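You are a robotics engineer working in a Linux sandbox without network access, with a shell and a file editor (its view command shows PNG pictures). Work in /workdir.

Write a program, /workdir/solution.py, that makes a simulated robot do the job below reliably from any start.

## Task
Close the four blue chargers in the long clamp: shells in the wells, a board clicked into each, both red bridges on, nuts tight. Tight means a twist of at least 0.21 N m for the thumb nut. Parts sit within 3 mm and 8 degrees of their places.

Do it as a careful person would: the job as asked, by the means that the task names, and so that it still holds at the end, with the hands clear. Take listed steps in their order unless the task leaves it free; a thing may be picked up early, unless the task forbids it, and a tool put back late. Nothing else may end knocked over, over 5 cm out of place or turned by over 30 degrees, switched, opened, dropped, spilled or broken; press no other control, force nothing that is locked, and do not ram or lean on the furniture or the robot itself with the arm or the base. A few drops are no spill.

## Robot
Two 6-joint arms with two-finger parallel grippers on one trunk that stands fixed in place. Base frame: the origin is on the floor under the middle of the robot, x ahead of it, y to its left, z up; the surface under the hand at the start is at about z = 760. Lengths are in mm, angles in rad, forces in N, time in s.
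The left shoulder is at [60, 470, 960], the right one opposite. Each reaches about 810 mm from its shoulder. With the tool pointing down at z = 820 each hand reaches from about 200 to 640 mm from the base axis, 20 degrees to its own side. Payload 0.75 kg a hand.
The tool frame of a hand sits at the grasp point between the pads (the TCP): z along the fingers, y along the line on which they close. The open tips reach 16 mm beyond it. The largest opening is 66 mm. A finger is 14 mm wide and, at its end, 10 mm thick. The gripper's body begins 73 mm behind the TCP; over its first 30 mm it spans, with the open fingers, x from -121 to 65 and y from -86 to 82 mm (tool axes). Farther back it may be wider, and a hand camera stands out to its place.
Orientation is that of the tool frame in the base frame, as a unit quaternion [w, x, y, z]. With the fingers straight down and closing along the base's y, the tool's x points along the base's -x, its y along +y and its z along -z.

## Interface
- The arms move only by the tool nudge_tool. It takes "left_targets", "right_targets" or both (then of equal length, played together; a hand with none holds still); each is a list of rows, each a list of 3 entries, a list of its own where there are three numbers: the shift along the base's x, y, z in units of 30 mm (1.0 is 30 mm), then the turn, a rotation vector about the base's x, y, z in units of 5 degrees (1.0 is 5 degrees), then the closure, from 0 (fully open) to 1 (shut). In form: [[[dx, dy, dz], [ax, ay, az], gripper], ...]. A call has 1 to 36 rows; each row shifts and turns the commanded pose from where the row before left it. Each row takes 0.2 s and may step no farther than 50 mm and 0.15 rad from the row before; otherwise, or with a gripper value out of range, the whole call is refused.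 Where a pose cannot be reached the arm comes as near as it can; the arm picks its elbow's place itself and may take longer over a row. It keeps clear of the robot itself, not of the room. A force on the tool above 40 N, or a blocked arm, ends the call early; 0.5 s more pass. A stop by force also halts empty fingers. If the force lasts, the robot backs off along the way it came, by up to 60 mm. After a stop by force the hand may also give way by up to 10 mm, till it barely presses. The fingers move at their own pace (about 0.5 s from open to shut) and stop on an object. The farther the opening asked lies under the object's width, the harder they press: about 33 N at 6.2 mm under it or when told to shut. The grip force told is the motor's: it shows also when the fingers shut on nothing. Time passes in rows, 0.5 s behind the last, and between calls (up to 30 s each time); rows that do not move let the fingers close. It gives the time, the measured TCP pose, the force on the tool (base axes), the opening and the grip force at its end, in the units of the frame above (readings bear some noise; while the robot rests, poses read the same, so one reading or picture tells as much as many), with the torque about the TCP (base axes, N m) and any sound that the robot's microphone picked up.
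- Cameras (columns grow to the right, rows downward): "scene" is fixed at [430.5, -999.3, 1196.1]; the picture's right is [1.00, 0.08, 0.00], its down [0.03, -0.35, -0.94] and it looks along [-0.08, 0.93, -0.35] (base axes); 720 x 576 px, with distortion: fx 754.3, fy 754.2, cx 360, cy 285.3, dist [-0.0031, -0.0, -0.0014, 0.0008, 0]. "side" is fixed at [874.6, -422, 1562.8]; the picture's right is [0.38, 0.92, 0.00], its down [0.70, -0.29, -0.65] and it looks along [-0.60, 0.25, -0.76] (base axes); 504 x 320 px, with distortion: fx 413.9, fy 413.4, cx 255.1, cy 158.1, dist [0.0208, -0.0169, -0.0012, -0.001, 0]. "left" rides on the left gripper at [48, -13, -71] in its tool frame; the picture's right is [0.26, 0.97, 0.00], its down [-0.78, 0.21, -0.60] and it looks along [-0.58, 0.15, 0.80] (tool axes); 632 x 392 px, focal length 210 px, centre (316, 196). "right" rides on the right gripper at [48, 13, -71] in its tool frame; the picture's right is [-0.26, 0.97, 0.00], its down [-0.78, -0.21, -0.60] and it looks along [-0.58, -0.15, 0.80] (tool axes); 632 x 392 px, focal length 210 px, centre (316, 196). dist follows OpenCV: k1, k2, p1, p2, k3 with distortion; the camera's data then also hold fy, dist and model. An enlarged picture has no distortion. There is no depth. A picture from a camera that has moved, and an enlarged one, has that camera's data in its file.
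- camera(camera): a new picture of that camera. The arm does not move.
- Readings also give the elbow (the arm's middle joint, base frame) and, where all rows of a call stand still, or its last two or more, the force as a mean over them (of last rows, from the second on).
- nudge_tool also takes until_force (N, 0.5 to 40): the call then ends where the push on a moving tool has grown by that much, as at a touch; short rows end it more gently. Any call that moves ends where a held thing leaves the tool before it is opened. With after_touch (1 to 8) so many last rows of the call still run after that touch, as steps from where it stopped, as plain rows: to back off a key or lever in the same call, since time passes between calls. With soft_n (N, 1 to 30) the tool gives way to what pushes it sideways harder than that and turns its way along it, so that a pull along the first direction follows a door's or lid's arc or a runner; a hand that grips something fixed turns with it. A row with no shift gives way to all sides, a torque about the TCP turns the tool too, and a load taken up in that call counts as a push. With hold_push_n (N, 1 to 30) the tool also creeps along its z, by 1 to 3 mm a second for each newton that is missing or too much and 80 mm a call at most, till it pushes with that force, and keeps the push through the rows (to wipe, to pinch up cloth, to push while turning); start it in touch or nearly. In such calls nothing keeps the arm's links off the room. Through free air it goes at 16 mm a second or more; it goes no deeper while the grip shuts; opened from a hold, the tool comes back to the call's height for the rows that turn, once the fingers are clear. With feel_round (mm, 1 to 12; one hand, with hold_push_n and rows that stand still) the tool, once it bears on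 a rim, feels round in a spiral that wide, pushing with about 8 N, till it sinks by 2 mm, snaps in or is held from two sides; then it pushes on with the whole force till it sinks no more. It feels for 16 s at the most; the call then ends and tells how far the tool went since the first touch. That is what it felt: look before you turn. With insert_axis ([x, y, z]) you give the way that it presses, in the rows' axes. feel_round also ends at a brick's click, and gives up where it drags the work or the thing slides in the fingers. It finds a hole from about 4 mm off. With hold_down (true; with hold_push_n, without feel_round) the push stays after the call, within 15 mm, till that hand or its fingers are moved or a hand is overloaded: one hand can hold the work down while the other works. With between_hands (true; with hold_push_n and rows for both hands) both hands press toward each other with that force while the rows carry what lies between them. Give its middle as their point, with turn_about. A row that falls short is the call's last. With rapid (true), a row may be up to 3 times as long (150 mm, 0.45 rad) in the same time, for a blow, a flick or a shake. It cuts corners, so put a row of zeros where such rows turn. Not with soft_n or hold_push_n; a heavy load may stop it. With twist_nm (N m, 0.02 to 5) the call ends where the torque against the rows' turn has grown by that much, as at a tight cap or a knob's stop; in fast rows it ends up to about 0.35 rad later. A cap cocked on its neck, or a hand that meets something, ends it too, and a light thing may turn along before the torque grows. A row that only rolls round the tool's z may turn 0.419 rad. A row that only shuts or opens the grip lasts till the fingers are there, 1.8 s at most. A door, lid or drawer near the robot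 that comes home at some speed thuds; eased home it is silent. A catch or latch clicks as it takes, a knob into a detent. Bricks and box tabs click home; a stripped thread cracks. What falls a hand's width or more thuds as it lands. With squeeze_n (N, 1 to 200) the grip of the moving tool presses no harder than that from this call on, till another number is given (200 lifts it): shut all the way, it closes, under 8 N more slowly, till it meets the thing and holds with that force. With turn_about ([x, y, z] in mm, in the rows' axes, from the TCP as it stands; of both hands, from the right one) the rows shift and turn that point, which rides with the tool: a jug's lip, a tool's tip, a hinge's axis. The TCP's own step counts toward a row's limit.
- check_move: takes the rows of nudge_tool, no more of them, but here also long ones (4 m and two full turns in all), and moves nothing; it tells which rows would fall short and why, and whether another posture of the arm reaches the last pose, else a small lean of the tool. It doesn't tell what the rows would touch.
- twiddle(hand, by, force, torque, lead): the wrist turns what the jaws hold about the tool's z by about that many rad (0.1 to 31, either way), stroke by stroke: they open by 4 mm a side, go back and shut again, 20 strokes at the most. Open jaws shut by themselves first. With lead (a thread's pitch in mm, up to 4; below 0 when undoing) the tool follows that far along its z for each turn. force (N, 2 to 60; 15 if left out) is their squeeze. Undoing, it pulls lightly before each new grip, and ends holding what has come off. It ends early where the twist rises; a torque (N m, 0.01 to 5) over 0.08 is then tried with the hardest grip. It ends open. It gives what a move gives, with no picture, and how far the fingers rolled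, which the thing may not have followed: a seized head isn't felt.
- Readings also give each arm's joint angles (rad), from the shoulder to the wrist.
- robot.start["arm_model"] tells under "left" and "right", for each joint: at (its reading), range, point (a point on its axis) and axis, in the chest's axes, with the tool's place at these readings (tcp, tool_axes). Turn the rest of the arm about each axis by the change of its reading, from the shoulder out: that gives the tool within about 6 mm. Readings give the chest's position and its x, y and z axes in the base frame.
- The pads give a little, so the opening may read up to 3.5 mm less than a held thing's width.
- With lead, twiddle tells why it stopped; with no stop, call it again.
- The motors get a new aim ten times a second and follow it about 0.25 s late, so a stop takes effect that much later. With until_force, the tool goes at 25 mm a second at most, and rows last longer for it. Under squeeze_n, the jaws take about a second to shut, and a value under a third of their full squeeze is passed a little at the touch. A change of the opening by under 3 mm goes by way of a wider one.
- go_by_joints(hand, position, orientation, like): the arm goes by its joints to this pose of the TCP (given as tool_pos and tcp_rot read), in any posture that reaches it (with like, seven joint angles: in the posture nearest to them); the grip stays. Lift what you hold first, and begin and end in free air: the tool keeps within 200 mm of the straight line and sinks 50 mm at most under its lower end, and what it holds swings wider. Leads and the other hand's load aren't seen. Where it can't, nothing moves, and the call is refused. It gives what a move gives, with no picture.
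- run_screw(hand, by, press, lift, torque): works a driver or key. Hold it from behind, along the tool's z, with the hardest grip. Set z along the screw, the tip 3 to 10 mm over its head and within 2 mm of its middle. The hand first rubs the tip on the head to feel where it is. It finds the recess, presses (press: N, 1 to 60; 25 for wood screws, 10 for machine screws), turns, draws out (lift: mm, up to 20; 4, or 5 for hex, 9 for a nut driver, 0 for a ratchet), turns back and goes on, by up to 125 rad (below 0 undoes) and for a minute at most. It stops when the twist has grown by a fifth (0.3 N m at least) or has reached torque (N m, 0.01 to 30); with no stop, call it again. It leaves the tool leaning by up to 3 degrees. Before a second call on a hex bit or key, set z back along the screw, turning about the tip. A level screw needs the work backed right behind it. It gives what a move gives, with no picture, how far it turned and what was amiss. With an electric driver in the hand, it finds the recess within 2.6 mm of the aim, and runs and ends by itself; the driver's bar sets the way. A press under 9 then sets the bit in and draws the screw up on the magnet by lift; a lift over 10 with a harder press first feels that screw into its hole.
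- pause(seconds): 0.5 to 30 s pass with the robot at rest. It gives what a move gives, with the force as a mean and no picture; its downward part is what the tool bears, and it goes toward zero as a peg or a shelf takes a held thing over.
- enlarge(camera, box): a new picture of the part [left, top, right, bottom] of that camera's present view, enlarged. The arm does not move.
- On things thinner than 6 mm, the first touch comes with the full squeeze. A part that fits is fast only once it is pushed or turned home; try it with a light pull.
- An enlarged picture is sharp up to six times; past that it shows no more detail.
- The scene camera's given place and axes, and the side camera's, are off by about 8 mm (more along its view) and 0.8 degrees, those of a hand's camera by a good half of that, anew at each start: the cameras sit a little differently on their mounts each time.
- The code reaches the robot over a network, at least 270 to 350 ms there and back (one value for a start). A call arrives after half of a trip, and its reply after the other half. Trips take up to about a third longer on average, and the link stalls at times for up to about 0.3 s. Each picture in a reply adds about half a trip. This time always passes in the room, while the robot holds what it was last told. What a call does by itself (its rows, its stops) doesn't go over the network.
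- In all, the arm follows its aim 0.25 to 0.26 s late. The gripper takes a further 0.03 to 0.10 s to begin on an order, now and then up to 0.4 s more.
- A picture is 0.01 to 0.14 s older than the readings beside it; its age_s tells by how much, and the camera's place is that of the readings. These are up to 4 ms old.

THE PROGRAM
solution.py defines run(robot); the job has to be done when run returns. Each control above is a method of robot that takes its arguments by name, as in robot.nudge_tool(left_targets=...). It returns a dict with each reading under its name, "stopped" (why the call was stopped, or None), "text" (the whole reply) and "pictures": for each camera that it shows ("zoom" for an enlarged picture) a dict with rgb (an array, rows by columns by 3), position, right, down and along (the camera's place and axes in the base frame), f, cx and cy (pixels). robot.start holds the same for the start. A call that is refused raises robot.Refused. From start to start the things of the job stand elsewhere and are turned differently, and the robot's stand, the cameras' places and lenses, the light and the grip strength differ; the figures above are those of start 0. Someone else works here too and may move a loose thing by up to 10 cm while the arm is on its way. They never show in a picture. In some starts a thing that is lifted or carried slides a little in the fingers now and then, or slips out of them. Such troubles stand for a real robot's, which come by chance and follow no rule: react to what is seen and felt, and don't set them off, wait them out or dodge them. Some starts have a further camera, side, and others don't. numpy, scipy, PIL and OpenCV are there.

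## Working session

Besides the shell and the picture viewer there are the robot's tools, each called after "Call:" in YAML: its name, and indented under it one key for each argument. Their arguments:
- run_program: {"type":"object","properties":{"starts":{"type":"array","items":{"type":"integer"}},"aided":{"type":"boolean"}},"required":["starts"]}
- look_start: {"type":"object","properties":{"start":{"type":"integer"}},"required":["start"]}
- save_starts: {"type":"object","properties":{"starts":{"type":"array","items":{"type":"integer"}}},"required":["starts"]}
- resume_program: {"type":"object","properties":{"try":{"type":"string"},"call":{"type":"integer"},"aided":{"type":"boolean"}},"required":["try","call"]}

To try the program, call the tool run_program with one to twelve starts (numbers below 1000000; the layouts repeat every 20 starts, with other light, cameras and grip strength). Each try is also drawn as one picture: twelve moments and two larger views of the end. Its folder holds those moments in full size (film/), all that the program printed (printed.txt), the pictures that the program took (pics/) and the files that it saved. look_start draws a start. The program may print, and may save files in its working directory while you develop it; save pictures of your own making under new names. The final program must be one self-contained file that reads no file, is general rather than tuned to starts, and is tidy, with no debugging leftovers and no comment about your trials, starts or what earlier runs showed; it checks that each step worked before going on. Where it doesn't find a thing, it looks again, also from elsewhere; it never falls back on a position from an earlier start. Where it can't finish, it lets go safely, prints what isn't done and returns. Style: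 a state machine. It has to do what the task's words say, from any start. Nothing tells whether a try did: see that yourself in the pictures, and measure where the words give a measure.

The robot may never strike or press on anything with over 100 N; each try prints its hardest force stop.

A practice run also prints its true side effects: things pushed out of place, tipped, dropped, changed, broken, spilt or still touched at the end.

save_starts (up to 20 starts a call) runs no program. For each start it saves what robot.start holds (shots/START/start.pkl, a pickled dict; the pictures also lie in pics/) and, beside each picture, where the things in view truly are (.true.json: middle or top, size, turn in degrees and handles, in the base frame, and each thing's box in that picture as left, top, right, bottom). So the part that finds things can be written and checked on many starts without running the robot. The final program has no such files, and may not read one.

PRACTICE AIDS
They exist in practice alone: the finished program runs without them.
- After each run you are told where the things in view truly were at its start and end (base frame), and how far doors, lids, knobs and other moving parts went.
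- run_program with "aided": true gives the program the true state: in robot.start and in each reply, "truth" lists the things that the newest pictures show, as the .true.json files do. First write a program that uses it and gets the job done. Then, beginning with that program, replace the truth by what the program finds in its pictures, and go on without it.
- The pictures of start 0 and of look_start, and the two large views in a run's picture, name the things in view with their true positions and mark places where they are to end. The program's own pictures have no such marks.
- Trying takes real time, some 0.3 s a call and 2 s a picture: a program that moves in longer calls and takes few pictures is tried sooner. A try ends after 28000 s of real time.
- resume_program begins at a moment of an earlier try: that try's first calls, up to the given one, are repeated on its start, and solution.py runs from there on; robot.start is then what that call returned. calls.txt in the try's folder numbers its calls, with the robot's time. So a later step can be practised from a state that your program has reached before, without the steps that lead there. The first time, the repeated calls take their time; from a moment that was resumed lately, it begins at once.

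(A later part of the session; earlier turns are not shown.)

Call:
run_program:
  starts: [1146,1143,1147,1149,1154,1159,1152,1155,1141,1142,1151,1156]

```text
start 1146: the program ran to its end; ended at 348 s after 184 calls; force stops 0; side effects: none; picture: runs/046_start1146/film.png
truly, at the start (base frame, mm): blue shell middle [532.0, 70.0, 793.0], turned -95.0 degrees; blue shell middle [527.0, 11.0, 793.0], turned -95.0 degrees; blue shell middle [522.0, -49.0, 793.0], turned -95.0 degrees; blue shell middle [517.0, -109.0, 793.0], turned -95.0 degrees; red bridge middle [391.0, 133.0, 767.0], turned 86.0 degrees; red bridge middle [372.0, -27.0, 767.0], turned -87.0 degrees; tested board middle [478.0, 75.0, 791.0], turned -95.0 degrees; tested board middle [473.0, 15.0, 791.0], turned -95.0 degrees; tested board middle [468.0, -45.0, 791.0], turned -95.0 degrees; tested board middle [463.0, -105.0, 791.0], turned -95.0 degrees; thumb nut middle [432.0, -288.0, 768.0], turned -21.0 degrees; thumb nut middle [371.0, -297.0, 768.0], turned -163.0 degrees; grey kit tray middle [497.0, -17.0, 774.0], turned -95.0 degrees
truly, at the end (base frame, mm): blue shell middle [531.0, 71.0, 793.0], turned -94.0 degrees; blue shell middle [511.0, -358.0, 792.0], turned -90.0 degrees; blue shell middle [510.0, -301.0, 792.0], turned -90.0 degrees; blue shell middle [510.0, -229.0, 792.0], turned -90.0 degrees; red bridge middle [391.0, 133.0, 767.0], turned 86.0 degrees; red bridge middle [372.0, -27.0, 767.0], turned -87.0 degrees; tested board middle [478.0, 75.0, 791.0], turned -94.0 degrees; tested board middle [473.0, 15.0, 791.0], turned -94.0 degrees; tested board middle [469.0, -45.0, 791.0], turned -94.0 degrees; tested board middle [465.0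, -104.0, 791.0], turned -94.0 degrees; thumb nut middle [432.0, -288.0, 768.0], turned -21.0 degrees; thumb nut middle [371.0, -297.0, 768.0], turned -163.0 degrees; screw tub middle [590.0, 450.0, 888.0], turned -90.0 degrees
truly, parts that move: tester power button slides from 0 (shut) to 3 (open) mm: -0 at the start, -0 to -0 on the way, -0 at the end; test button slides from 0 (shut) to 3 (open) mm: -0 at the start, -0 to -0 on the way, -0 at the end
[184] Not done: 1 x shell.
[184] Not done: 4 x board.
[184] Not done: 2 x bridge.
[184] Not done: 2 x nut.
real time 412 calls 184 pics 46

start 1143: the program ran to its end; ended at 1911 s after 1070 calls; force stops 0; side effects: none; picture: runs/046_start1143/film.png
truly, at the start (base frame, mm): blue shell middle [404.0, 7.0, 793.0], turned -103.0 degrees; blue shell middle [391.0, -51.0, 793.0], turned -103.0 degrees; blue shell middle [378.0, -110.0, 793.0], turned -103.0 degrees; blue shell middle [365.0, -168.0, 793.0], turned -103.0 degrees; red bridge middle [354.0, 136.0, 767.0], turned -32.0 degrees; red bridge middle [351.0, -371.0, 767.0], turned 82.0 degrees; tested board middle [352.0, 19.0, 791.0], turned -102.0 degrees; tested board middle [339.0, -39.0, 791.0], turned -102.0 degrees; tested board middle [326.0, -98.0, 791.0], turned -102.0 degrees; tested board middle [312.0, -157.0, 791.0], turned -102.0 degrees; thumb nut middle [480.0, -133.0, 768.0], turned 25.0 degrees; thumb nut middle [467.0, -233.0, 768.0], turned 178.0 degrees; grey kit tray middle [358.0, -75.0, 774.0], turned -103.0 degrees; test button middle [544.0, 22.0, 787.0], slid to -0.0 (shut 0.0, open 3.0); tester power button middle [544.0, -25.0, 787.0], slid to -0.0 (shut 0.0, open 3.0); usb test plug middle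 [503.0, -75.0, 764.0], turned -90.0 degrees
truly, at the end (base frame, mm): blue shell middle [410.0, -481.0, 792.0], turned -90.0 degrees; blue shell middle [410.0, -408.0, 792.0], turned -90.0 degrees; blue shell middle [410.0, -352.0, 792.0], turned -90.0 degrees; blue shell middle [411.0, -279.0, 792.0], turned -90.0 degrees; red bridge middle [411.0, -315.0, 831.0], turned -90.0 degrees; red bridge middle [410.0, -446.0, 831.0], turned -90.0 degrees; tested board middle [410.0, -481.0, 804.0], turned -91.0 degrees; tested board middle [410.0, -408.0, 804.0], turned -91.0 degrees; tested board middle [410.0, -352.0, 804.0], turned -89.0 degrees; tested board middle [411.0, -279.0, 804.0], turned -88.0 degrees; thumb nut middle [410.0, -315.0, 847.0], turned -134.0 degrees; thumb nut middle [410.0, -445.0, 847.0], turned 24.0 degrees; screw tub middle [490.0, 400.0, 888.0], turned -90.0 degrees; sponge middle [630.0, 400.0, 866.0]; ink pad middle [554.0, 560.0, 857.0], turned -90.0 degrees
truly, parts that move: test button slides from 0 (shut) to 3 (open) mm: -0 at the start, -0 to -0 on the way, -0 at the end; tester power button slides from 0 (shut) to 3 (open) mm: -0 at the start, -0 to -0 on the way, -0 at the end
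[1070] Done: the four chargers are closed in the clamp and both nuts are tight.
real time 2003 calls 1070 pics 79

start 1147: the program ran to its end; ended at 2096 s after 1178 calls; force stops 0; side effects: none; picture: runs/046_start1147/film.png
truly, at the start (base frame, mm): blue shell middle [472.0, 230.0, 793.0], turned -90.0 degrees; blue shell middle [472.0, 170.0, 793.0], turned -90.0 degrees; blue shell middle [472.0, 110.0, 793.0], turned -90.0 degrees; blue shell middle [472.0, 50.0, 793.0], turned -90.0 degrees; red bridge middle [355.0, 53.0, 767.0], turned -97.0 degrees; red bridge middle [351.0, -133.0, 767.0], turned -83.0 degrees; tested board middle [418.0, 230.0, 791.0], turned -90.0 degrees; tested board middle [418.0, 170.0, 791.0], turned -90.0 degrees; tested board middle [418.0, 110.0, 791.0], turned -90.0 degrees; tested board middle [418.0, 50.0, 791.0], turned -90.0 degrees; thumb nut middle [534.0, -51.0, 768.0], turned 81.0 degrees; thumb nut middle [390.0, -236.0, 768.0], turned -94.0 degrees; grey kit tray middle [445.0, 140.0, 774.0], turned -90.0 degrees; fitted charger board middle [641.0, -66.0, 770.0], turned -50.0 degrees; fitted charger board middle [617.0, 36.0, 770.0], turned -105.0 degrees; usb test plug middle [553.0, 125.0, 764.0], turned -90.0 degrees
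truly, at the end (base frame, mm): blue shell middle [461.0, -79.0, 792.0], turned -90.0 degrees; blue shell middle [460.0, -280.0, 792.0], turned -91.0 degrees; blue shell middle [461.0, -208.0, 792.0], turned -90.0 degrees; blue shell middle [461.0, -149.0, 792.0], turned -90.0 degrees; red bridge middle [461.0, -245.0, 831.0], turned -90.0 degrees; red bridge middle [461.0, -114.0, 831.0], turned -90.0 degrees; tested board middle [460.0, -280.0, 804.0], turned -89.0 degrees; tested board middle [461.0, -208.0, 804.0], turned -89.0 degrees; tested board middle [461.0, -149.0, 804.0], turned -89.0 degrees; tested board middle [461.0, -79.0, 804.0], turned -88.0 degrees; thumb nut middle [460.0, -245.0, 847.0], turned 3.0 degrees; thumb nut middle [460.0, -115.0, 847.0], turned 65.0 degrees; grey kit tray middle [442.0, 142.0, 774.0], turned -89.0 degrees; screw tub middle [540.0, 600.0, 888.0], turned -90.0 degrees; test button middle [594.0, 222.0, 787.0], slid to -0.0 (shut 0.0, open 3.0)
truly, parts that move: test button slides from 0 (shut) to 3 (open) mm: -0 at the start, -0 to -0 on the way, -0 at the end; tester power button slides from 0 (shut) to 3 (open) mm: -0 at the start, -0 to -0 on the way, -0 at the end
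[1178] Done: the four chargers are closed in the clamp and both nuts are tight.
real time 2135 calls 1178 pics 94

start 1149: the program ran to its end; ended at 2859 s after 1591 calls; force stops 1, the hardest at 40 N; side effects: none; picture: runs/046_start1149/film.png
truly, at the start (base frame, mm): blue shell middle [477.0, 245.0, 793.0], turned -90.0 degrees; blue shell middle [477.0, 185.0, 793.0], turned -90.0 degrees; blue shell middle [477.0, 125.0, 793.0], turned -90.0 degrees; blue shell middle [478.0, 65.0, 793.0], turned -90.0 degrees; red bridge middle [445.0, 350.0, 767.0], turned -29.0 degrees; red bridge middle [337.0, 266.0, 767.0], turned -124.0 degrees; tested board middle [423.0, 245.0, 791.0], turned -89.0 degrees; tested board middle [423.0, 185.0, 791.0], turned -89.0 degrees; tested board middle [424.0, 125.0, 791.0], turned -89.0 degrees; tested board middle [424.0, 65.0, 791.0], turned -89.0 degrees; thumb nut middle [297.0, -64.0, 768.0], turned -81.0 degrees; thumb nut middle [377.0, -208.0, 768.0], turned -40.0 degrees; grey kit tray middle [450.0, 155.0, 774.0], turned -90.0 degrees; fitted charger board middle [641.0, -66.0, 770.0], turned -50.0 degrees; charger middle [650.0, -58.0, 770.0], turned -50.0 degrees; fitted charger board middle [617.0, 36.0, 770.0], turned -105.0 degrees
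truly, at the end (base frame, mm): blue shell middle [461.0, -77.0, 792.0], turned -90.0 degrees; blue shell middle [460.0, -280.0, 792.0], turned -90.0 degrees; blue shell middle [461.0, -208.0, 792.0], turned -91.0 degrees; blue shell middle [460.0, -150.0, 792.0], turned -90.0 degrees; red bridge middle [459.0, -246.0, 831.0], turned 90.0 degrees; red bridge middle [461.0, -115.0, 831.0], turned -90.0 degrees; tested board middle [460.0, -280.0, 804.0], turned -92.0 degrees; tested board middle [460.0, -208.0, 804.0], turned -90.0 degrees; tested board middle [460.0, -150.0, 804.0], turned -88.0 degrees; tested board middle [461.0, -77.0, 804.0], turned -91.0 degrees; thumb nut middle [460.0, -245.0, 847.0], turned 161.0 degrees; thumb nut middle [460.0, -115.0, 847.0], turned -170.0 degrees; grey kit tray middle [453.0, 154.0, 774.0], turned -89.0 degrees; test button middle [594.0, 222.0, 787.0], slid to -0.0 (shut 0.0, open 3.0); screw tub middle [540.0, 600.0, 888.0], turned -90.0 degrees; tester power button middle [594.0, 175.0, 787.0], slid to -0.0 (shut 0.0, open 3.0)
truly, parts that move: test button slides from 0 (shut) to 3 (open) mm: -0 at the start, -0 to -0 on the way, -0 at the end; tester power button slides from 0 (shut) to 3 (open) mm: -0 at the start, -0 to -0 on the way, -0 at the end
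[1591] Done: the four chargers are closed in the clamp and both nuts are tight.
real time 2690 calls 1591 pics 130

start 1154: the program ran to its end; ended at 2697 s after 1526 calls; force stops 0; side effects: none; picture: runs/046_start1154/film.png
truly, at the start (base frame, mm): blue shell middle [440.0, 134.0, 793.0], turned -90.0 degrees; blue shell middle [441.0, 74.0, 793.0], turned -90.0 degrees; blue shell middle [441.0, 14.0, 793.0], turned -90.0 degrees; blue shell middle [441.0, -46.0, 793.0], turned -90.0 degrees; red bridge middle [349.0, 261.0, 767.0], turned 179.0 degrees; red bridge middle [297.0, -271.0, 767.0], turned 179.0 degrees; tested board middle [386.0, 133.0, 791.0], turned -89.0 degrees; tested board middle [387.0, 73.0, 791.0], turned -89.0 degrees; tested board middle [387.0, 13.0, 791.0], turned -89.0 degrees; tested board middle [387.0, -47.0, 791.0], turned -89.0 degrees; thumb nut middle [405.0, -115.0, 771.0], turned -126.0 degrees; thumb nut middle [311.0, -329.0, 768.0], turned -151.0 degrees; grey kit tray middle [414.0, 43.0, 774.0], turned -90.0 degrees; test button middle [544.0, 122.0, 787.0], slid to -0.0 (shut 0.0, open 3.0); tester power button middle [544.0, 75.0, 787.0], slid to -0.0 (shut 0.0, open 3.0); usb test plug middle [503.0, 25.0, 764.0], turned -90.0 degrees
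truly, at the end (base frame, mm): blue shell middle [411.0, -381.0, 792.0], turned -90.0 degrees; blue shell middle [411.0, -310.0, 792.0], turned -90.0 degrees; blue shell middle [410.0, -251.0, 792.0], turned -91.0 degrees; blue shell middle [411.0, -177.0, 792.0], turned -90.0 degrees; red bridge middle [411.0, -346.0, 831.0], turned 89.0 degrees; red bridge middle [410.0, -215.0, 831.0], turned 88.0 degrees; tested board middle [411.0, -381.0, 804.0], turned -91.0 degrees; tested board middle [411.0, -310.0, 804.0], turned -91.0 degrees; tested board middle [410.0, -251.0, 804.0], turned -89.0 degrees; tested board middle [411.0, -177.0, 804.0], turned -91.0 degrees; thumb nut middle [410.0, -345.0, 847.0], turned 60.0 degrees; thumb nut middle [410.0, -215.0, 847.0], turned 81.0 degrees; grey kit tray middle [415.0, 43.0, 774.0], turned -89.0 degrees; test button middle [544.0, 122.0, 787.0], slid to -0.0 (shut 0.0, open 3.0)
truly, parts that move: test button slides from 0 (shut) to 3 (open) mm: -0 at the start, -0 to -0 on the way, -0 at the end; tester power button slides from 0 (shut) to 3 (open) mm: -0 at the start, -0 to -0 on the way, -0 at the end
[1526] Done: the four chargers are closed in the clamp and both nuts are tight.
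real time 2529 calls 1526 pics 110

start 1159: the program ran to its end; ended at 2175 s after 1160 calls; force stops 0; side effects: none; picture: runs/046_start1159/film.png
truly, at the start (base frame, mm): blue shell middle [430.0, 214.0, 793.0], turned -89.0 degrees; blue shell middle [431.0, 154.0, 793.0], turned -89.0 degrees; blue shell middle [432.0, 94.0, 793.0], turned -89.0 degrees; blue shell middle [433.0, 34.0, 793.0], turned -89.0 degrees; red bridge middle [374.0, 341.0, 767.0], turned -157.0 degrees; red bridge middle [293.0, 6.0, 767.0], turned -119.0 degrees; tested board middle [376.0, 213.0, 791.0], turned -89.0 degrees; tested board middle [377.0, 153.0, 791.0], turned -89.0 degrees; tested board middle [378.0, 93.0, 791.0], turned -89.0 degrees; tested board middle [379.0, 33.0, 791.0], turned -89.0 degrees; thumb nut middle [327.0, -219.0, 768.0], turned -19.0 degrees; thumb nut middle [355.0, -354.0, 768.0], turned -51.0 degrees; grey kit tray middle [405.0, 123.0, 774.0], turned -89.0 degrees; test button middle [544.0, 222.0, 787.0], slid to -0.0 (shut 0.0, open 3.0); tester power button middle [544.0, 175.0, 787.0], slid to -0.0 (shut 0.0, open 3.0); usb test plug middle [503.0, 125.0, 764.0], turned -90.0 degrees
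truly, at the end (base frame, mm): blue shell middle [410.0, -80.0, 792.0], turned -90.0 degrees; blue shell middle [409.0, -282.0, 792.0], turned -91.0 degrees; blue shell middle [411.0, -208.0, 792.0], turned -90.0 degrees; blue shell middle [410.0, -149.0, 792.0], turned -90.0 degrees; red bridge middle [411.0, -244.0, 831.0], turned -90.0 degrees; red bridge middle [411.0, -114.0, 831.0], turned 90.0 degrees; tested board middle [409.0, -282.0, 804.0], turned -90.0 degrees; tested board middle [411.0, -208.0, 804.0], turned -89.0 degrees; tested board middle [410.0, -149.0, 804.0], turned -90.0 degrees; tested board middle [411.0, -80.0, 804.0], turned -91.0 degrees; thumb nut middle [410.0, -115.0, 847.0], turned -151.0 degrees; thumb nut middle [410.0, -245.0, 847.0], turned -83.0 degrees; grey kit tray middle [403.0, 123.0, 774.0], turned -88.0 degrees; test button middle [544.0, 222.0, 787.0], slid to -0.0 (shut 0.0, open 3.0); tester power button middle [544.0, 175.0, 787.0], slid to -0.0 (shut 0.0, open 3.0); usb test plug middle [503.0, 125.0, 764.0], turned -90.0 degrees
truly, parts that move: test button slides from 0 (shut) to 3 (open) mm: -0 at the start, -0 to -0 on the way, -0 at the end; tester power button slides from 0 (shut) to 3 (open) mm: -0 at the start, -0 to -0 on the way, -0 at the end
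[1160] Done: the four chargers are closed in the clamp and both nuts are tight.
real time 2114 calls 1160 pics 104

start 1152: the program ran to its end; ended at 1670 s after 926 calls; force stops 0; side effects: none; picture: runs/046_start1152/film.png
truly, at the start (base frame, mm): blue shell middle [472.0, 80.0, 793.0], turned -90.0 degrees; blue shell middle [472.0, 20.0, 793.0], turned -90.0 degrees; blue shell middle [472.0, -40.0, 793.0], turned -90.0 degrees; blue shell middle [472.0, -100.0, 793.0], turned -90.0 degrees; red bridge middle [331.0, -9.0, 767.0], turned 129.0 degrees; red bridge middle [340.0, -194.0, 767.0], turned 157.0 degrees; tested board middle [418.0, 80.0, 791.0], turned -90.0 degrees; tested board middle [418.0, 20.0, 791.0], turned -90.0 degrees; tested board middle [418.0, -40.0, 791.0], turned -90.0 degrees; tested board middle [418.0, -100.0, 791.0], turned -90.0 degrees; thumb nut middle [302.0, -388.0, 768.0], turned 41.0 degrees; thumb nut middle [364.0, -403.0, 768.0], turned -41.0 degrees; grey kit tray middle [445.0, -10.0, 774.0], turned -90.0 degrees; test button middle [594.0, 72.0, 787.0], slid to -0.0 (shut 0.0, open 3.0); tester power button middle [594.0, 25.0, 787.0], slid to -0.0 (shut 0.0, open 3.0); usb test plug middle [553.0, -25.0, 764.0], turned -90.0 degrees
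truly, at the end (base frame, mm): blue shell middle [461.0, -432.0, 792.0], turned -90.0 degrees; blue shell middle [461.0, -359.0, 792.0], turned -90.0 degrees; blue shell middle [460.0, -302.0, 792.0], turned -90.0 degrees; blue shell middle [460.0, -230.0, 792.0], turned -93.0 degrees; red bridge middle [461.0, -265.0, 831.0], turned 90.0 degrees; red bridge middle [461.0, -395.0, 831.0], turned 90.0 degrees; tested board middle [461.0, -432.0, 804.0], turned -90.0 degrees; tested board middle [461.0, -359.0, 804.0], turned -89.0 degrees; tested board middle [460.0, -303.0, 804.0], turned -90.0 degrees; tested board middle [460.0, -230.0, 804.0], turned -96.0 degrees; thumb nut middle [460.0, -395.0, 847.0], turned -126.0 degrees; thumb nut middle [460.0, -265.0, 847.0], turned 163.0 degrees; screw tub middle [540.0, 450.0, 888.0], turned -90.0 degrees; rubber stamp middle [540.0, 600.0, 889.0], turned -90.0 degrees
truly, parts that move: test button slides from 0 (shut) to 3 (open) mm: -0 at the start, -0 to -0 on the way, -0 at the end; tester power button slides from 0 (shut) to 3 (open) mm: -0 at the start, -0 to -0 on the way, -0 at the end
[926] Done: the four chargers are closed in the clamp and both nuts are tight.
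real time 1723 calls 926 pics 78

start 1155: the program ran to its end; ended at 1719 s after 989 calls; force stops 0; side effects: none; picture: runs/046_start1155/film.png
truly, at the start (base frame, mm): blue shell middle [419.0, 114.0, 793.0], turned -84.0 degrees; blue shell middle [425.0, 54.0, 793.0], turned -84.0 degrees; blue shell middle [432.0, -5.0, 793.0], turned -84.0 degrees; blue shell middle [439.0, -65.0, 793.0], turned -84.0 degrees; red bridge middle [264.0, 83.0, 767.0], turned -107.0 degrees; red bridge middle [368.0, 209.0, 767.0], turned -7.0 degrees; tested board middle [365.0, 108.0, 791.0], turned -84.0 degrees; tested board middle [372.0, 48.0, 791.0], turned -84.0 degrees; tested board middle [378.0, -11.0, 791.0], turned -84.0 degrees; tested board middle [385.0, -71.0, 791.0], turned -84.0 degrees; thumb nut middle [305.0, -396.0, 768.0], turned -85.0 degrees; thumb nut middle [286.0, -63.0, 768.0], turned -89.0 degrees; grey kit tray middle [402.0, 22.0, 774.0], turned -84.0 degrees; usb test plug middle [503.0, 25.0, 764.0], turned -90.0 degrees; tester power button middle [544.0, 75.0, 787.0], slid to -0.0 (shut 0.0, open 3.0); test button middle [544.0, 122.0, 787.0], slid to -0.0 (shut 0.0, open 3.0)
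truly, at the end (base frame, mm): blue shell middle [410.0, -381.0, 792.0], turned -90.0 degrees; blue shell middle [410.0, -310.0, 792.0], turned -90.0 degrees; blue shell middle [411.0, -251.0, 792.0], turned -90.0 degrees; blue shell middle [411.0, -179.0, 792.0], turned -90.0 degrees; red bridge middle [411.0, -215.0, 831.0], turned 90.0 degrees; red bridge middle [410.0, -346.0, 831.0], turned -90.0 degrees; tested board middle [410.0, -381.0, 804.0], turned -90.0 degrees; tested board middle [410.0, -310.0, 804.0], turned -92.0 degrees; tested board middle [411.0, -251.0, 804.0], turned -89.0 degrees; tested board middle [411.0, -179.0, 804.0], turned -90.0 degrees; thumb nut middle [410.0, -215.0, 847.0], turned 125.0 degrees; thumb nut middle [410.0, -345.0, 847.0], turned 109.0 degrees; test button middle [544.0, 122.0, 787.0], slid to -0.0 (shut 0.0, open 3.0); grey kit tray middle [403.0, 22.0, 774.0], turned -82.0 degrees
truly, parts that move: tester power button slides from 0 (shut) to 3 (open) mm: -0 at the start, -0 to -0 on the way, -0 at the end; test button slides from 0 (shut) to 3 (open) mm: -0 at the start, -0 to -0 on the way, -0 at the end
[989] Done: the four chargers are closed in the clamp and both nuts are tight.
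real time 1837 calls 989 pics 90

start 1141: the program ran to its end; ended at 1691 s after 929 calls; force stops 0; side effects: none; picture: runs/046_start1141/film.png
truly, at the start (base frame, mm): blue shell middle [383.0, 200.0, 793.0], turned -98.0 degrees; blue shell middle [375.0, 141.0, 793.0], turned -98.0 degrees; blue shell middle [366.0, 81.0, 793.0], turned -98.0 degrees; blue shell middle [357.0, 22.0, 793.0], turned -98.0 degrees; red bridge middle [243.0, 211.0, 767.0], turned 94.0 degrees; red bridge middle [325.0, -285.0, 767.0], turned -99.0 degrees; tested board middle [330.0, 208.0, 791.0], turned -98.0 degrees; tested board middle [321.0, 149.0, 791.0], turned -98.0 degrees; tested board middle [313.0, 89.0, 791.0], turned -98.0 degrees; tested board middle [304.0, 30.0, 791.0], turned -98.0 degrees; thumb nut middle [235.0, -54.0, 768.0], turned -98.0 degrees; thumb nut middle [260.0, -115.0, 768.0], turned 85.0 degrees; grey kit tray middle [344.0, 115.0, 774.0], turned -98.0 degrees; usb test plug middle [503.0, 75.0, 764.0], turned -90.0 degrees; fitted charger board middle [567.0, -14.0, 770.0], turned -105.0 degrees; charger middle [578.0, -17.0, 770.0], turned -105.0 degrees
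truly, at the end (base frame, mm): blue shell middle [411.0, -332.0, 792.0], turned -90.0 degrees; blue shell middle [411.0, -260.0, 792.0], turned -90.0 degrees; blue shell middle [410.0, -201.0, 792.0], turned -90.0 degrees; blue shell middle [410.0, -130.0, 792.0], turned -89.0 degrees; red bridge middle [411.0, -295.0, 831.0], turned 89.0 degrees; red bridge middle [409.0, -166.0, 831.0], turned -90.0 degrees; tested board middle [411.0, -332.0, 804.0], turned -91.0 degrees; tested board middle [411.0, -260.0, 804.0], turned -90.0 degrees; tested board middle [410.0, -201.0, 804.0], turned -90.0 degrees; tested board middle [410.0, -130.0, 804.0], turned -88.0 degrees; thumb nut middle [410.0, -165.0, 847.0], turned 123.0 degrees; thumb nut middle [410.0, -295.0, 847.0], turned -71.0 degrees; grey kit tray middle [345.0, 114.0, 774.0], turned -98.0 degrees; test button middle [544.0, 172.0, 787.0], slid to -0.0 (shut 0.0, open 3.0); tester power button middle [544.0, 125.0, 787.0], slid to -0.0 (shut 0.0, open 3.0); charger tester middle [595.0, 200.0, 810.0], turned -90.0 degrees
truly, parts that move: test button slides from 0 (shut) to 3 (open) mm: -0 at the start, -0 to -0 on the way, -0 at the end; tester power button slides from 0 (shut) to 3 (open) mm: -0 at the start, -0 to -0 on the way, -0 at the end
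[929] Done: the four chargers are closed in the clamp and both nuts are tight.
real time 1765 calls 929 pics 82

start 1142: the program ran to its end; ended at 1979 s after 1102 calls; force stops 0; side effects: none; picture: runs/046_start1142/film.png
truly, at the start (base frame, mm): blue shell middle [487.0, 192.0, 793.0], turned -96.0 degrees; blue shell middle [480.0, 133.0, 793.0], turned -96.0 degrees; blue shell middle [474.0, 73.0, 793.0], turned -96.0 degrees; blue shell middle [468.0, 13.0, 793.0], turned -96.0 degrees; red bridge middle [324.0, 134.0, 767.0], turned -116.0 degrees; red bridge middle [337.0, -71.0, 767.0], turned 100.0 degrees; tested board middle [433.0, 198.0, 791.0], turned -96.0 degrees; tested board middle [427.0, 138.0, 791.0], turned -96.0 degrees; tested board middle [420.0, 79.0, 791.0], turned -96.0 degrees; tested board middle [414.0, 19.0, 791.0], turned -96.0 degrees; thumb nut middle [377.0, -202.0, 768.0], turned -53.0 degrees; thumb nut middle [511.0, -71.0, 768.0], turned 13.0 degrees; grey kit tray middle [450.0, 106.0, 774.0], turned -96.0 degrees; usb test plug middle [553.0, 75.0, 764.0], turned -90.0 degrees; tester power button middle [594.0, 125.0, 787.0], slid to -0.0 (shut 0.0, open 3.0); test button middle [594.0, 172.0, 787.0], slid to -0.0 (shut 0.0, open 3.0)
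truly, at the end (base frame, mm): blue shell middle [461.0, -128.0, 792.0], turned -90.0 degrees; blue shell middle [460.0, -331.0, 792.0], turned -90.0 degrees; blue shell middle [460.0, -260.0, 792.0], turned -90.0 degrees; blue shell middle [461.0, -202.0, 792.0], turned -90.0 degrees; red bridge middle [461.0, -295.0, 831.0], turned -90.0 degrees; red bridge middle [461.0, -164.0, 831.0], turned 90.0 degrees; tested board middle [460.0, -331.0, 804.0], turned -90.0 degrees; tested board middle [460.0, -260.0, 804.0], turned -92.0 degrees; tested board middle [461.0, -202.0, 804.0], turned -90.0 degrees; tested board middle [461.0, -128.0, 804.0], turned -90.0 degrees; thumb nut middle [460.0, -165.0, 847.0], turned 166.0 degrees; thumb nut middle [460.0, -295.0, 847.0], turned -92.0 degrees; grey kit tray middle [449.0, 109.0, 774.0], turned -95.0 degrees; screw tub middle [540.0, 550.0, 888.0], turned -90.0 degrees; test button middle [594.0, 172.0, 787.0], slid to -0.0 (shut 0.0, open 3.0)
truly, parts that move: tester power button slides from 0 (shut) to 3 (open) mm: -0 at the start, -0 to -0 on the way, -0 at the end; test button slides from 0 (shut) to 3 (open) mm: -0 at the start, -0 to -0 on the way, -0 at the end
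[1102] Done: the four chargers are closed in the clamp and both nuts are tight.
real time 2024 calls 1102 pics 94

start 1151: the program ran to its end; ended at 1640 s after 887 calls; force stops 0; side effects: none; picture: runs/046_start1151/film.png
truly, at the start (base frame, mm): blue shell middle [422.0, 130.0, 793.0], turned -90.0 degrees; blue shell middle [422.0, 70.0, 793.0], turned -90.0 degrees; blue shell middle [422.0, 10.0, 793.0], turned -90.0 degrees; blue shell middle [422.0, -50.0, 793.0], turned -90.0 degrees; red bridge middle [289.0, 123.0, 767.0], turned -107.0 degrees; red bridge middle [286.0, -135.0, 767.0], turned 69.0 degrees; tested board middle [368.0, 130.0, 791.0], turned -90.0 degrees; tested board middle [368.0, 70.0, 791.0], turned -90.0 degrees; tested board middle [368.0, 10.0, 791.0], turned -90.0 degrees; tested board middle [368.0, -50.0, 791.0], turned -90.0 degrees; thumb nut middle [480.0, -165.0, 768.0], turned -150.0 degrees; thumb nut middle [295.0, -336.0, 768.0], turned -141.0 degrees; grey kit tray middle [395.0, 40.0, 774.0], turned -90.0 degrees; tester power button middle [544.0, 75.0, 787.0], slid to -0.0 (shut 0.0, open 3.0); usb test plug middle [503.0, 25.0, 764.0], turned -90.0 degrees; test button middle [544.0, 122.0, 787.0], slid to -0.0 (shut 0.0, open 3.0)
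truly, at the end (base frame, mm): blue shell middle [411.0, -380.0, 792.0], turned -90.0 degrees; blue shell middle [411.0, -308.0, 792.0], turned -90.0 degrees; blue shell middle [410.0, -251.0, 792.0], turned -91.0 degrees; blue shell middle [410.0, -178.0, 792.0], turned -90.0 degrees; red bridge middle [411.0, -346.0, 831.0], turned -90.0 degrees; red bridge middle [411.0, -215.0, 831.0], turned 90.0 degrees; tested board middle [411.0, -380.0, 804.0], turned -89.0 degrees; tested board middle [411.0, -308.0, 804.0], turned -90.0 degrees; tested board middle [410.0, -251.0, 804.0], turned -89.0 degrees; tested board middle [410.0, -178.0, 804.0], turned -89.0 degrees; thumb nut middle [410.0, -345.0, 847.0], turned 133.0 degrees; thumb nut middle [410.0, -215.0, 847.0], turned 66.0 degrees; grey kit tray middle [395.0, 40.0, 774.0], turned -90.0 degrees; test button middle [544.0, 122.0, 787.0], slid to -0.0 (shut 0.0, open 3.0); tester power button middle [544.0, 75.0, 787.0], slid to -0.0 (shut 0.0, open 3.0); charger tester middle [595.0, 150.0, 810.0], turned -90.0 degrees
truly, parts that move: tester power button slides from 0 (shut) to 3 (open) mm: -0 at the start, -0 to -0 on the way, -0 at the end; test button slides from 0 (shut) to 3 (open) mm: -0 at the start, -0 to -0 on the way, -0 at the end
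[887] Done: the four chargers are closed in the clamp and both nuts are tight.
real time 1690 calls 887 pics 78

start 1156: the program ran to its end; ended at 5807 s after 3283 calls; force stops 0; side effects: none; picture: runs/046_start1156/film.png
truly, at the start (base frame, mm): blue shell middle [436.0, 102.0, 793.0], turned -92.0 degrees; blue shell middle [434.0, 42.0, 793.0], turned -92.0 degrees; blue shell middle [432.0, -18.0, 793.0], turned -92.0 degrees; blue shell middle [430.0, -78.0, 793.0], turned -92.0 degrees; red bridge middle [283.0, -53.0, 767.0], turned -136.0 degrees; red bridge middle [322.0, -158.0, 767.0], turned -165.0 degrees; tested board middle [382.0, 104.0, 791.0], turned -92.0 degrees; tested board middle [380.0, 44.0, 791.0], turned -92.0 degrees; tested board middle [378.0, -16.0, 791.0], turned -92.0 degrees; tested board middle [376.0, -76.0, 791.0], turned -92.0 degrees; thumb nut middle [270.0, -230.0, 768.0], turned -104.0 degrees; thumb nut middle [460.0, -271.0, 768.0], turned 122.0 degrees; grey kit tray middle [406.0, 13.0, 774.0], turned -92.0 degrees; test button middle [544.0, 72.0, 787.0], slid to -0.0 (shut 0.0, open 3.0); tester power button middle [544.0, 25.0, 787.0], slid to -0.0 (shut 0.0, open 3.0); usb test plug middle [503.0, -25.0, 764.0], turned -90.0 degrees
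truly, at the end (base frame, mm): blue shell middle [411.0, -431.0, 792.0], turned -90.0 degrees; blue shell middle [411.0, -358.0, 792.0], turned -90.0 degrees; blue shell middle [410.0, -301.0, 792.0], turned -87.0 degrees; blue shell middle [411.0, -227.0, 792.0], turned -90.0 degrees; red bridge middle [410.0, -265.0, 831.0], turned -94.0 degrees; red bridge middle [411.0, -395.0, 831.0], turned -90.0 degrees; tested board middle [411.0, -431.0, 804.0], turned -89.0 degrees; tested board middle [411.0, -358.0, 804.0], turned -90.0 degrees; tested board middle [410.0, -301.0, 804.0], turned -87.0 degrees; tested board middle [411.0, -227.0, 804.0], turned -90.0 degrees; thumb nut middle [410.0, -265.0, 847.0], turned 118.0 degrees; thumb nut middle [410.0, -395.0, 847.0], turned 47.0 degrees; screw tub middle [490.0, 450.0, 888.0], turned -90.0 degrees; rubber stamp middle [490.0, 600.0, 889.0], turned -90.0 degrees; sponge middle [630.0, 450.0, 866.0]; grey kit tray middle [405.0, 10.0, 774.0], turned -92.0 degrees
truly, parts that move: test button slides from 0 (shut) to 3 (open) mm: -0 at the start, -0 to -0 on the way, -0 at the end; tester power button slides from 0 (shut) to 3 (open) mm: -0 at the start, -0 to -0 on the way, -0 at the end; flux remover bottle trigger turns from 0 (shut) to 20 (open) degrees: -0 at the start, -0 to -0 on the way, -0 at the end
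[3283] Done: the four chargers are closed in the clamp and both nuts are tight.
real time 5234 calls 3283 pics 186
```

```bash
cd /workdir; cut -c1-230 runs/046_start1146/trace.txt; for d in runs/046_*; do echo "$d: $(grep Trouble $d/trace.txt | sed 's/.*Trouble: the //; s/ mm over its seat\.//; s/stopped //' | cut -c1-50| uniq -c | sed 's/^ *1 //; s/^ *//' | tr '\n' ';') pops $(grep -c popped $d/trace.txt)"; done
```

```text
[10] == 0 shell right cost 4 tilt 0 along 0 from (524 -118 822) to clamp (0 101 26)
[12]    confirm p9 shell True s1.00/46 moved (0.1 -0.0 -0.0 0.0 0.0 0.1) at (27.1 -90.0 33.0) 
[20]    lower n8 met=False [-1.8 -0.4 z21.5 F2] [0.1 0.7 z16.9 F3] [-0.3 0.2 z11.9 F2] [-0.9 -1.5 z7.0 F1] [-0.7 -0.9 z2.6 F2] [-0.4 -0.8 z2.3 F1] [-0.5 -1.0 z0.5 F1]
[26]    load p10 True s0.96/55 slid (0.5 0.5 0.0 0.0 -0.0 0.0) w19.3 
[39]    lower n13 met=True [-0.3 -0.3 z23.6 F2] [-0.1 0.4 z20.3 F2] [0.1 0.3 z17.8 F2] [-1.1 -0.3 z14.0 F2] [-0.3 0.1 z11.8 F2] [-0.0 0.4 z10.1 F6] [0.3 0.5 z10.0 F13]
[45]    confirm p11 shell True s1.00/46 moved (0.1 0.1 0.2 0.3 0.0 0.0) at (0.4 101.6 26.2) 
[45] == 1 shell right cost 20 tilt 20 along -0 from (529 -57 822) to clamp (0 29 26)
[47]    confirm p12 shell True s1.00/46 moved (-0.0 -0.1 -0.1 0.0 -0.0 0.2) at (27.0 -30.1 32.9) 
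[57]    lower n10 met=False [-1.8 -1.1 z9.3 F2] [-1.1 -0.8 z4.8 F2] [1.3 0.3 z4.7 F2] [0.6 0.1 z4.3 F1] [0.7 0.1 z1.8 F2] [0.1 0.2 z1.2 F1] [-0.8 -0.4 z0.4 F1]
[64]    zoom (-0.0 0.3 0.5 -0.7 0.4 0.2)
[64]    load p14 True s1.00/46 slid (0.3 1.0 0.6 -0.5 0.5 0.4) w19.4 
[79]    lower n15 met=True [-0.2 -0.1 z23.9 F1] [0.1 0.3 z21.2 F2] [0.3 0.9 z19.5 F3] [0.1 1.3 z16.3 F3] [-0.5 0.6 z12.1 F2] [-0.7 0.2 z10.7 F5] [-0.5 0.4 z10.6 F9]
[85]    confirm p15 shell True s1.00/46 moved (0.8 -0.5 -0.1 0.0 -0.0 -0.1) at (0.2 28.8 25.9) 
[85] == 2 shell right cost 40 tilt 36 along -1 from (535 4 822) to clamp (0 -29 26)
[87]    confirm p16 shell True s1.00/46 moved (-0.1 -0.1 -0.0 0.0 -0.0 -0.1) at (26.9 29.9 33.0) 
[96]    lower n9 met=False [-0.7 -0.6 z14.0 F2] [-0.5 -0.7 z10.2 F1] [-0.1 -0.2 z9.3 F2] [0.6 -0.0 z6.9 F3] [1.0 -0.5 z2.4 F1] [1.2 -0.4 z1.9 F3] [0.1 -0.3 z-1.1 F3]
[105]    zoom (0.2 0.0 0.6 -0.6 0.2 0.2)
[105]    load p18 True s0.95/46 slid (0.5 -0.3 0.8 0.1 0.3 0.1) w19.7 
[119]    lower n14 met=True [-0.1 1.0 z22.5 F2] [-0.1 0.7 z19.3 F2] [-0.1 0.8 z16.1 F2] [-0.4 0.8 z13.6 F3] [-0.2 0.6 z10.7 F2] [0.0 1.0 z10.5 F7] [0.8 1.5 z10.3 F11]
[125]    confirm p19 shell True s1.00/46 moved (0.0 0.3 0.1 0.0 -0.1 0.1) at (0.7 -27.4 26.1) 
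[125]  > search
[142]    missed p27 tray s0.38/197
[144] Trouble: no shell was found within reach.
[144]  > search
[159]    missed p35 tray s0.65/196
[163] Trouble: no shell was found within reach.
[163]  > search
[182]    missed p46 tray s0.69/121
[182] Trouble: no shell was found within reach.
[182]  > give_up
[183]  > finish
[184] Not done: 1 x shell.
[184] Not done: 4 x board.
[184] Not done: 2 x bridge.
[184] Not done: 2 x nut.
runs/046_start1141: board 15; pops 0
runs/046_start1142: fingers sank too far down the shell.;board 17;board 14;board 15; pops 1
runs/046_start1143: fingers sank too far down the shell.;2 board 33; pops 4
runs/046_start1146: [144] Trouble: no shell was found within reach.;[163] Trouble: no shell was found within reach.;[182] Trouble: no shell was found within reach.; pops 0
runs/046_start1147: 2 shell 8; pops 2
runs/046_start1149: shell 8;left arm was stopped: in row 1 (left hand): the fo;board 17;2 board 33;bridge is not where it was.;right arm was stopped: in row 3 (right hand): the ;nut has slipped out of the fingers.;edgewise nut is not where it was.;nut lies upside down.;upturned nut had to be righted.; pops 4
runs/046_start1151: board 33;board 37; pops 0
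runs/046_start1152: board 34; pops 2
runs/046_start1154: shell 15;shell 8;shell 10;2 shell 14; pops 8
runs/046_start1155: shell 16;board 14;2 board 15;board 14;board 16;2 board 15;right arm was stopped: in row 9 (right hand): the ;bridge has slipped out of the fingers.; pops 0
runs/046_start1156: fingers sank too far down the shell.;fingers sank too far down the board.; pops 35
runs/046_start1159: 2 shell 8;shell 16;fingers sank too far down the shell.;board 13;right arm was stopped: in row 9 (right hand): the ;nut has slipped out of the fingers.;edgewise nut had to be righted.;nut lies upside down.;upturned nut had to be righted.; pops 0
```

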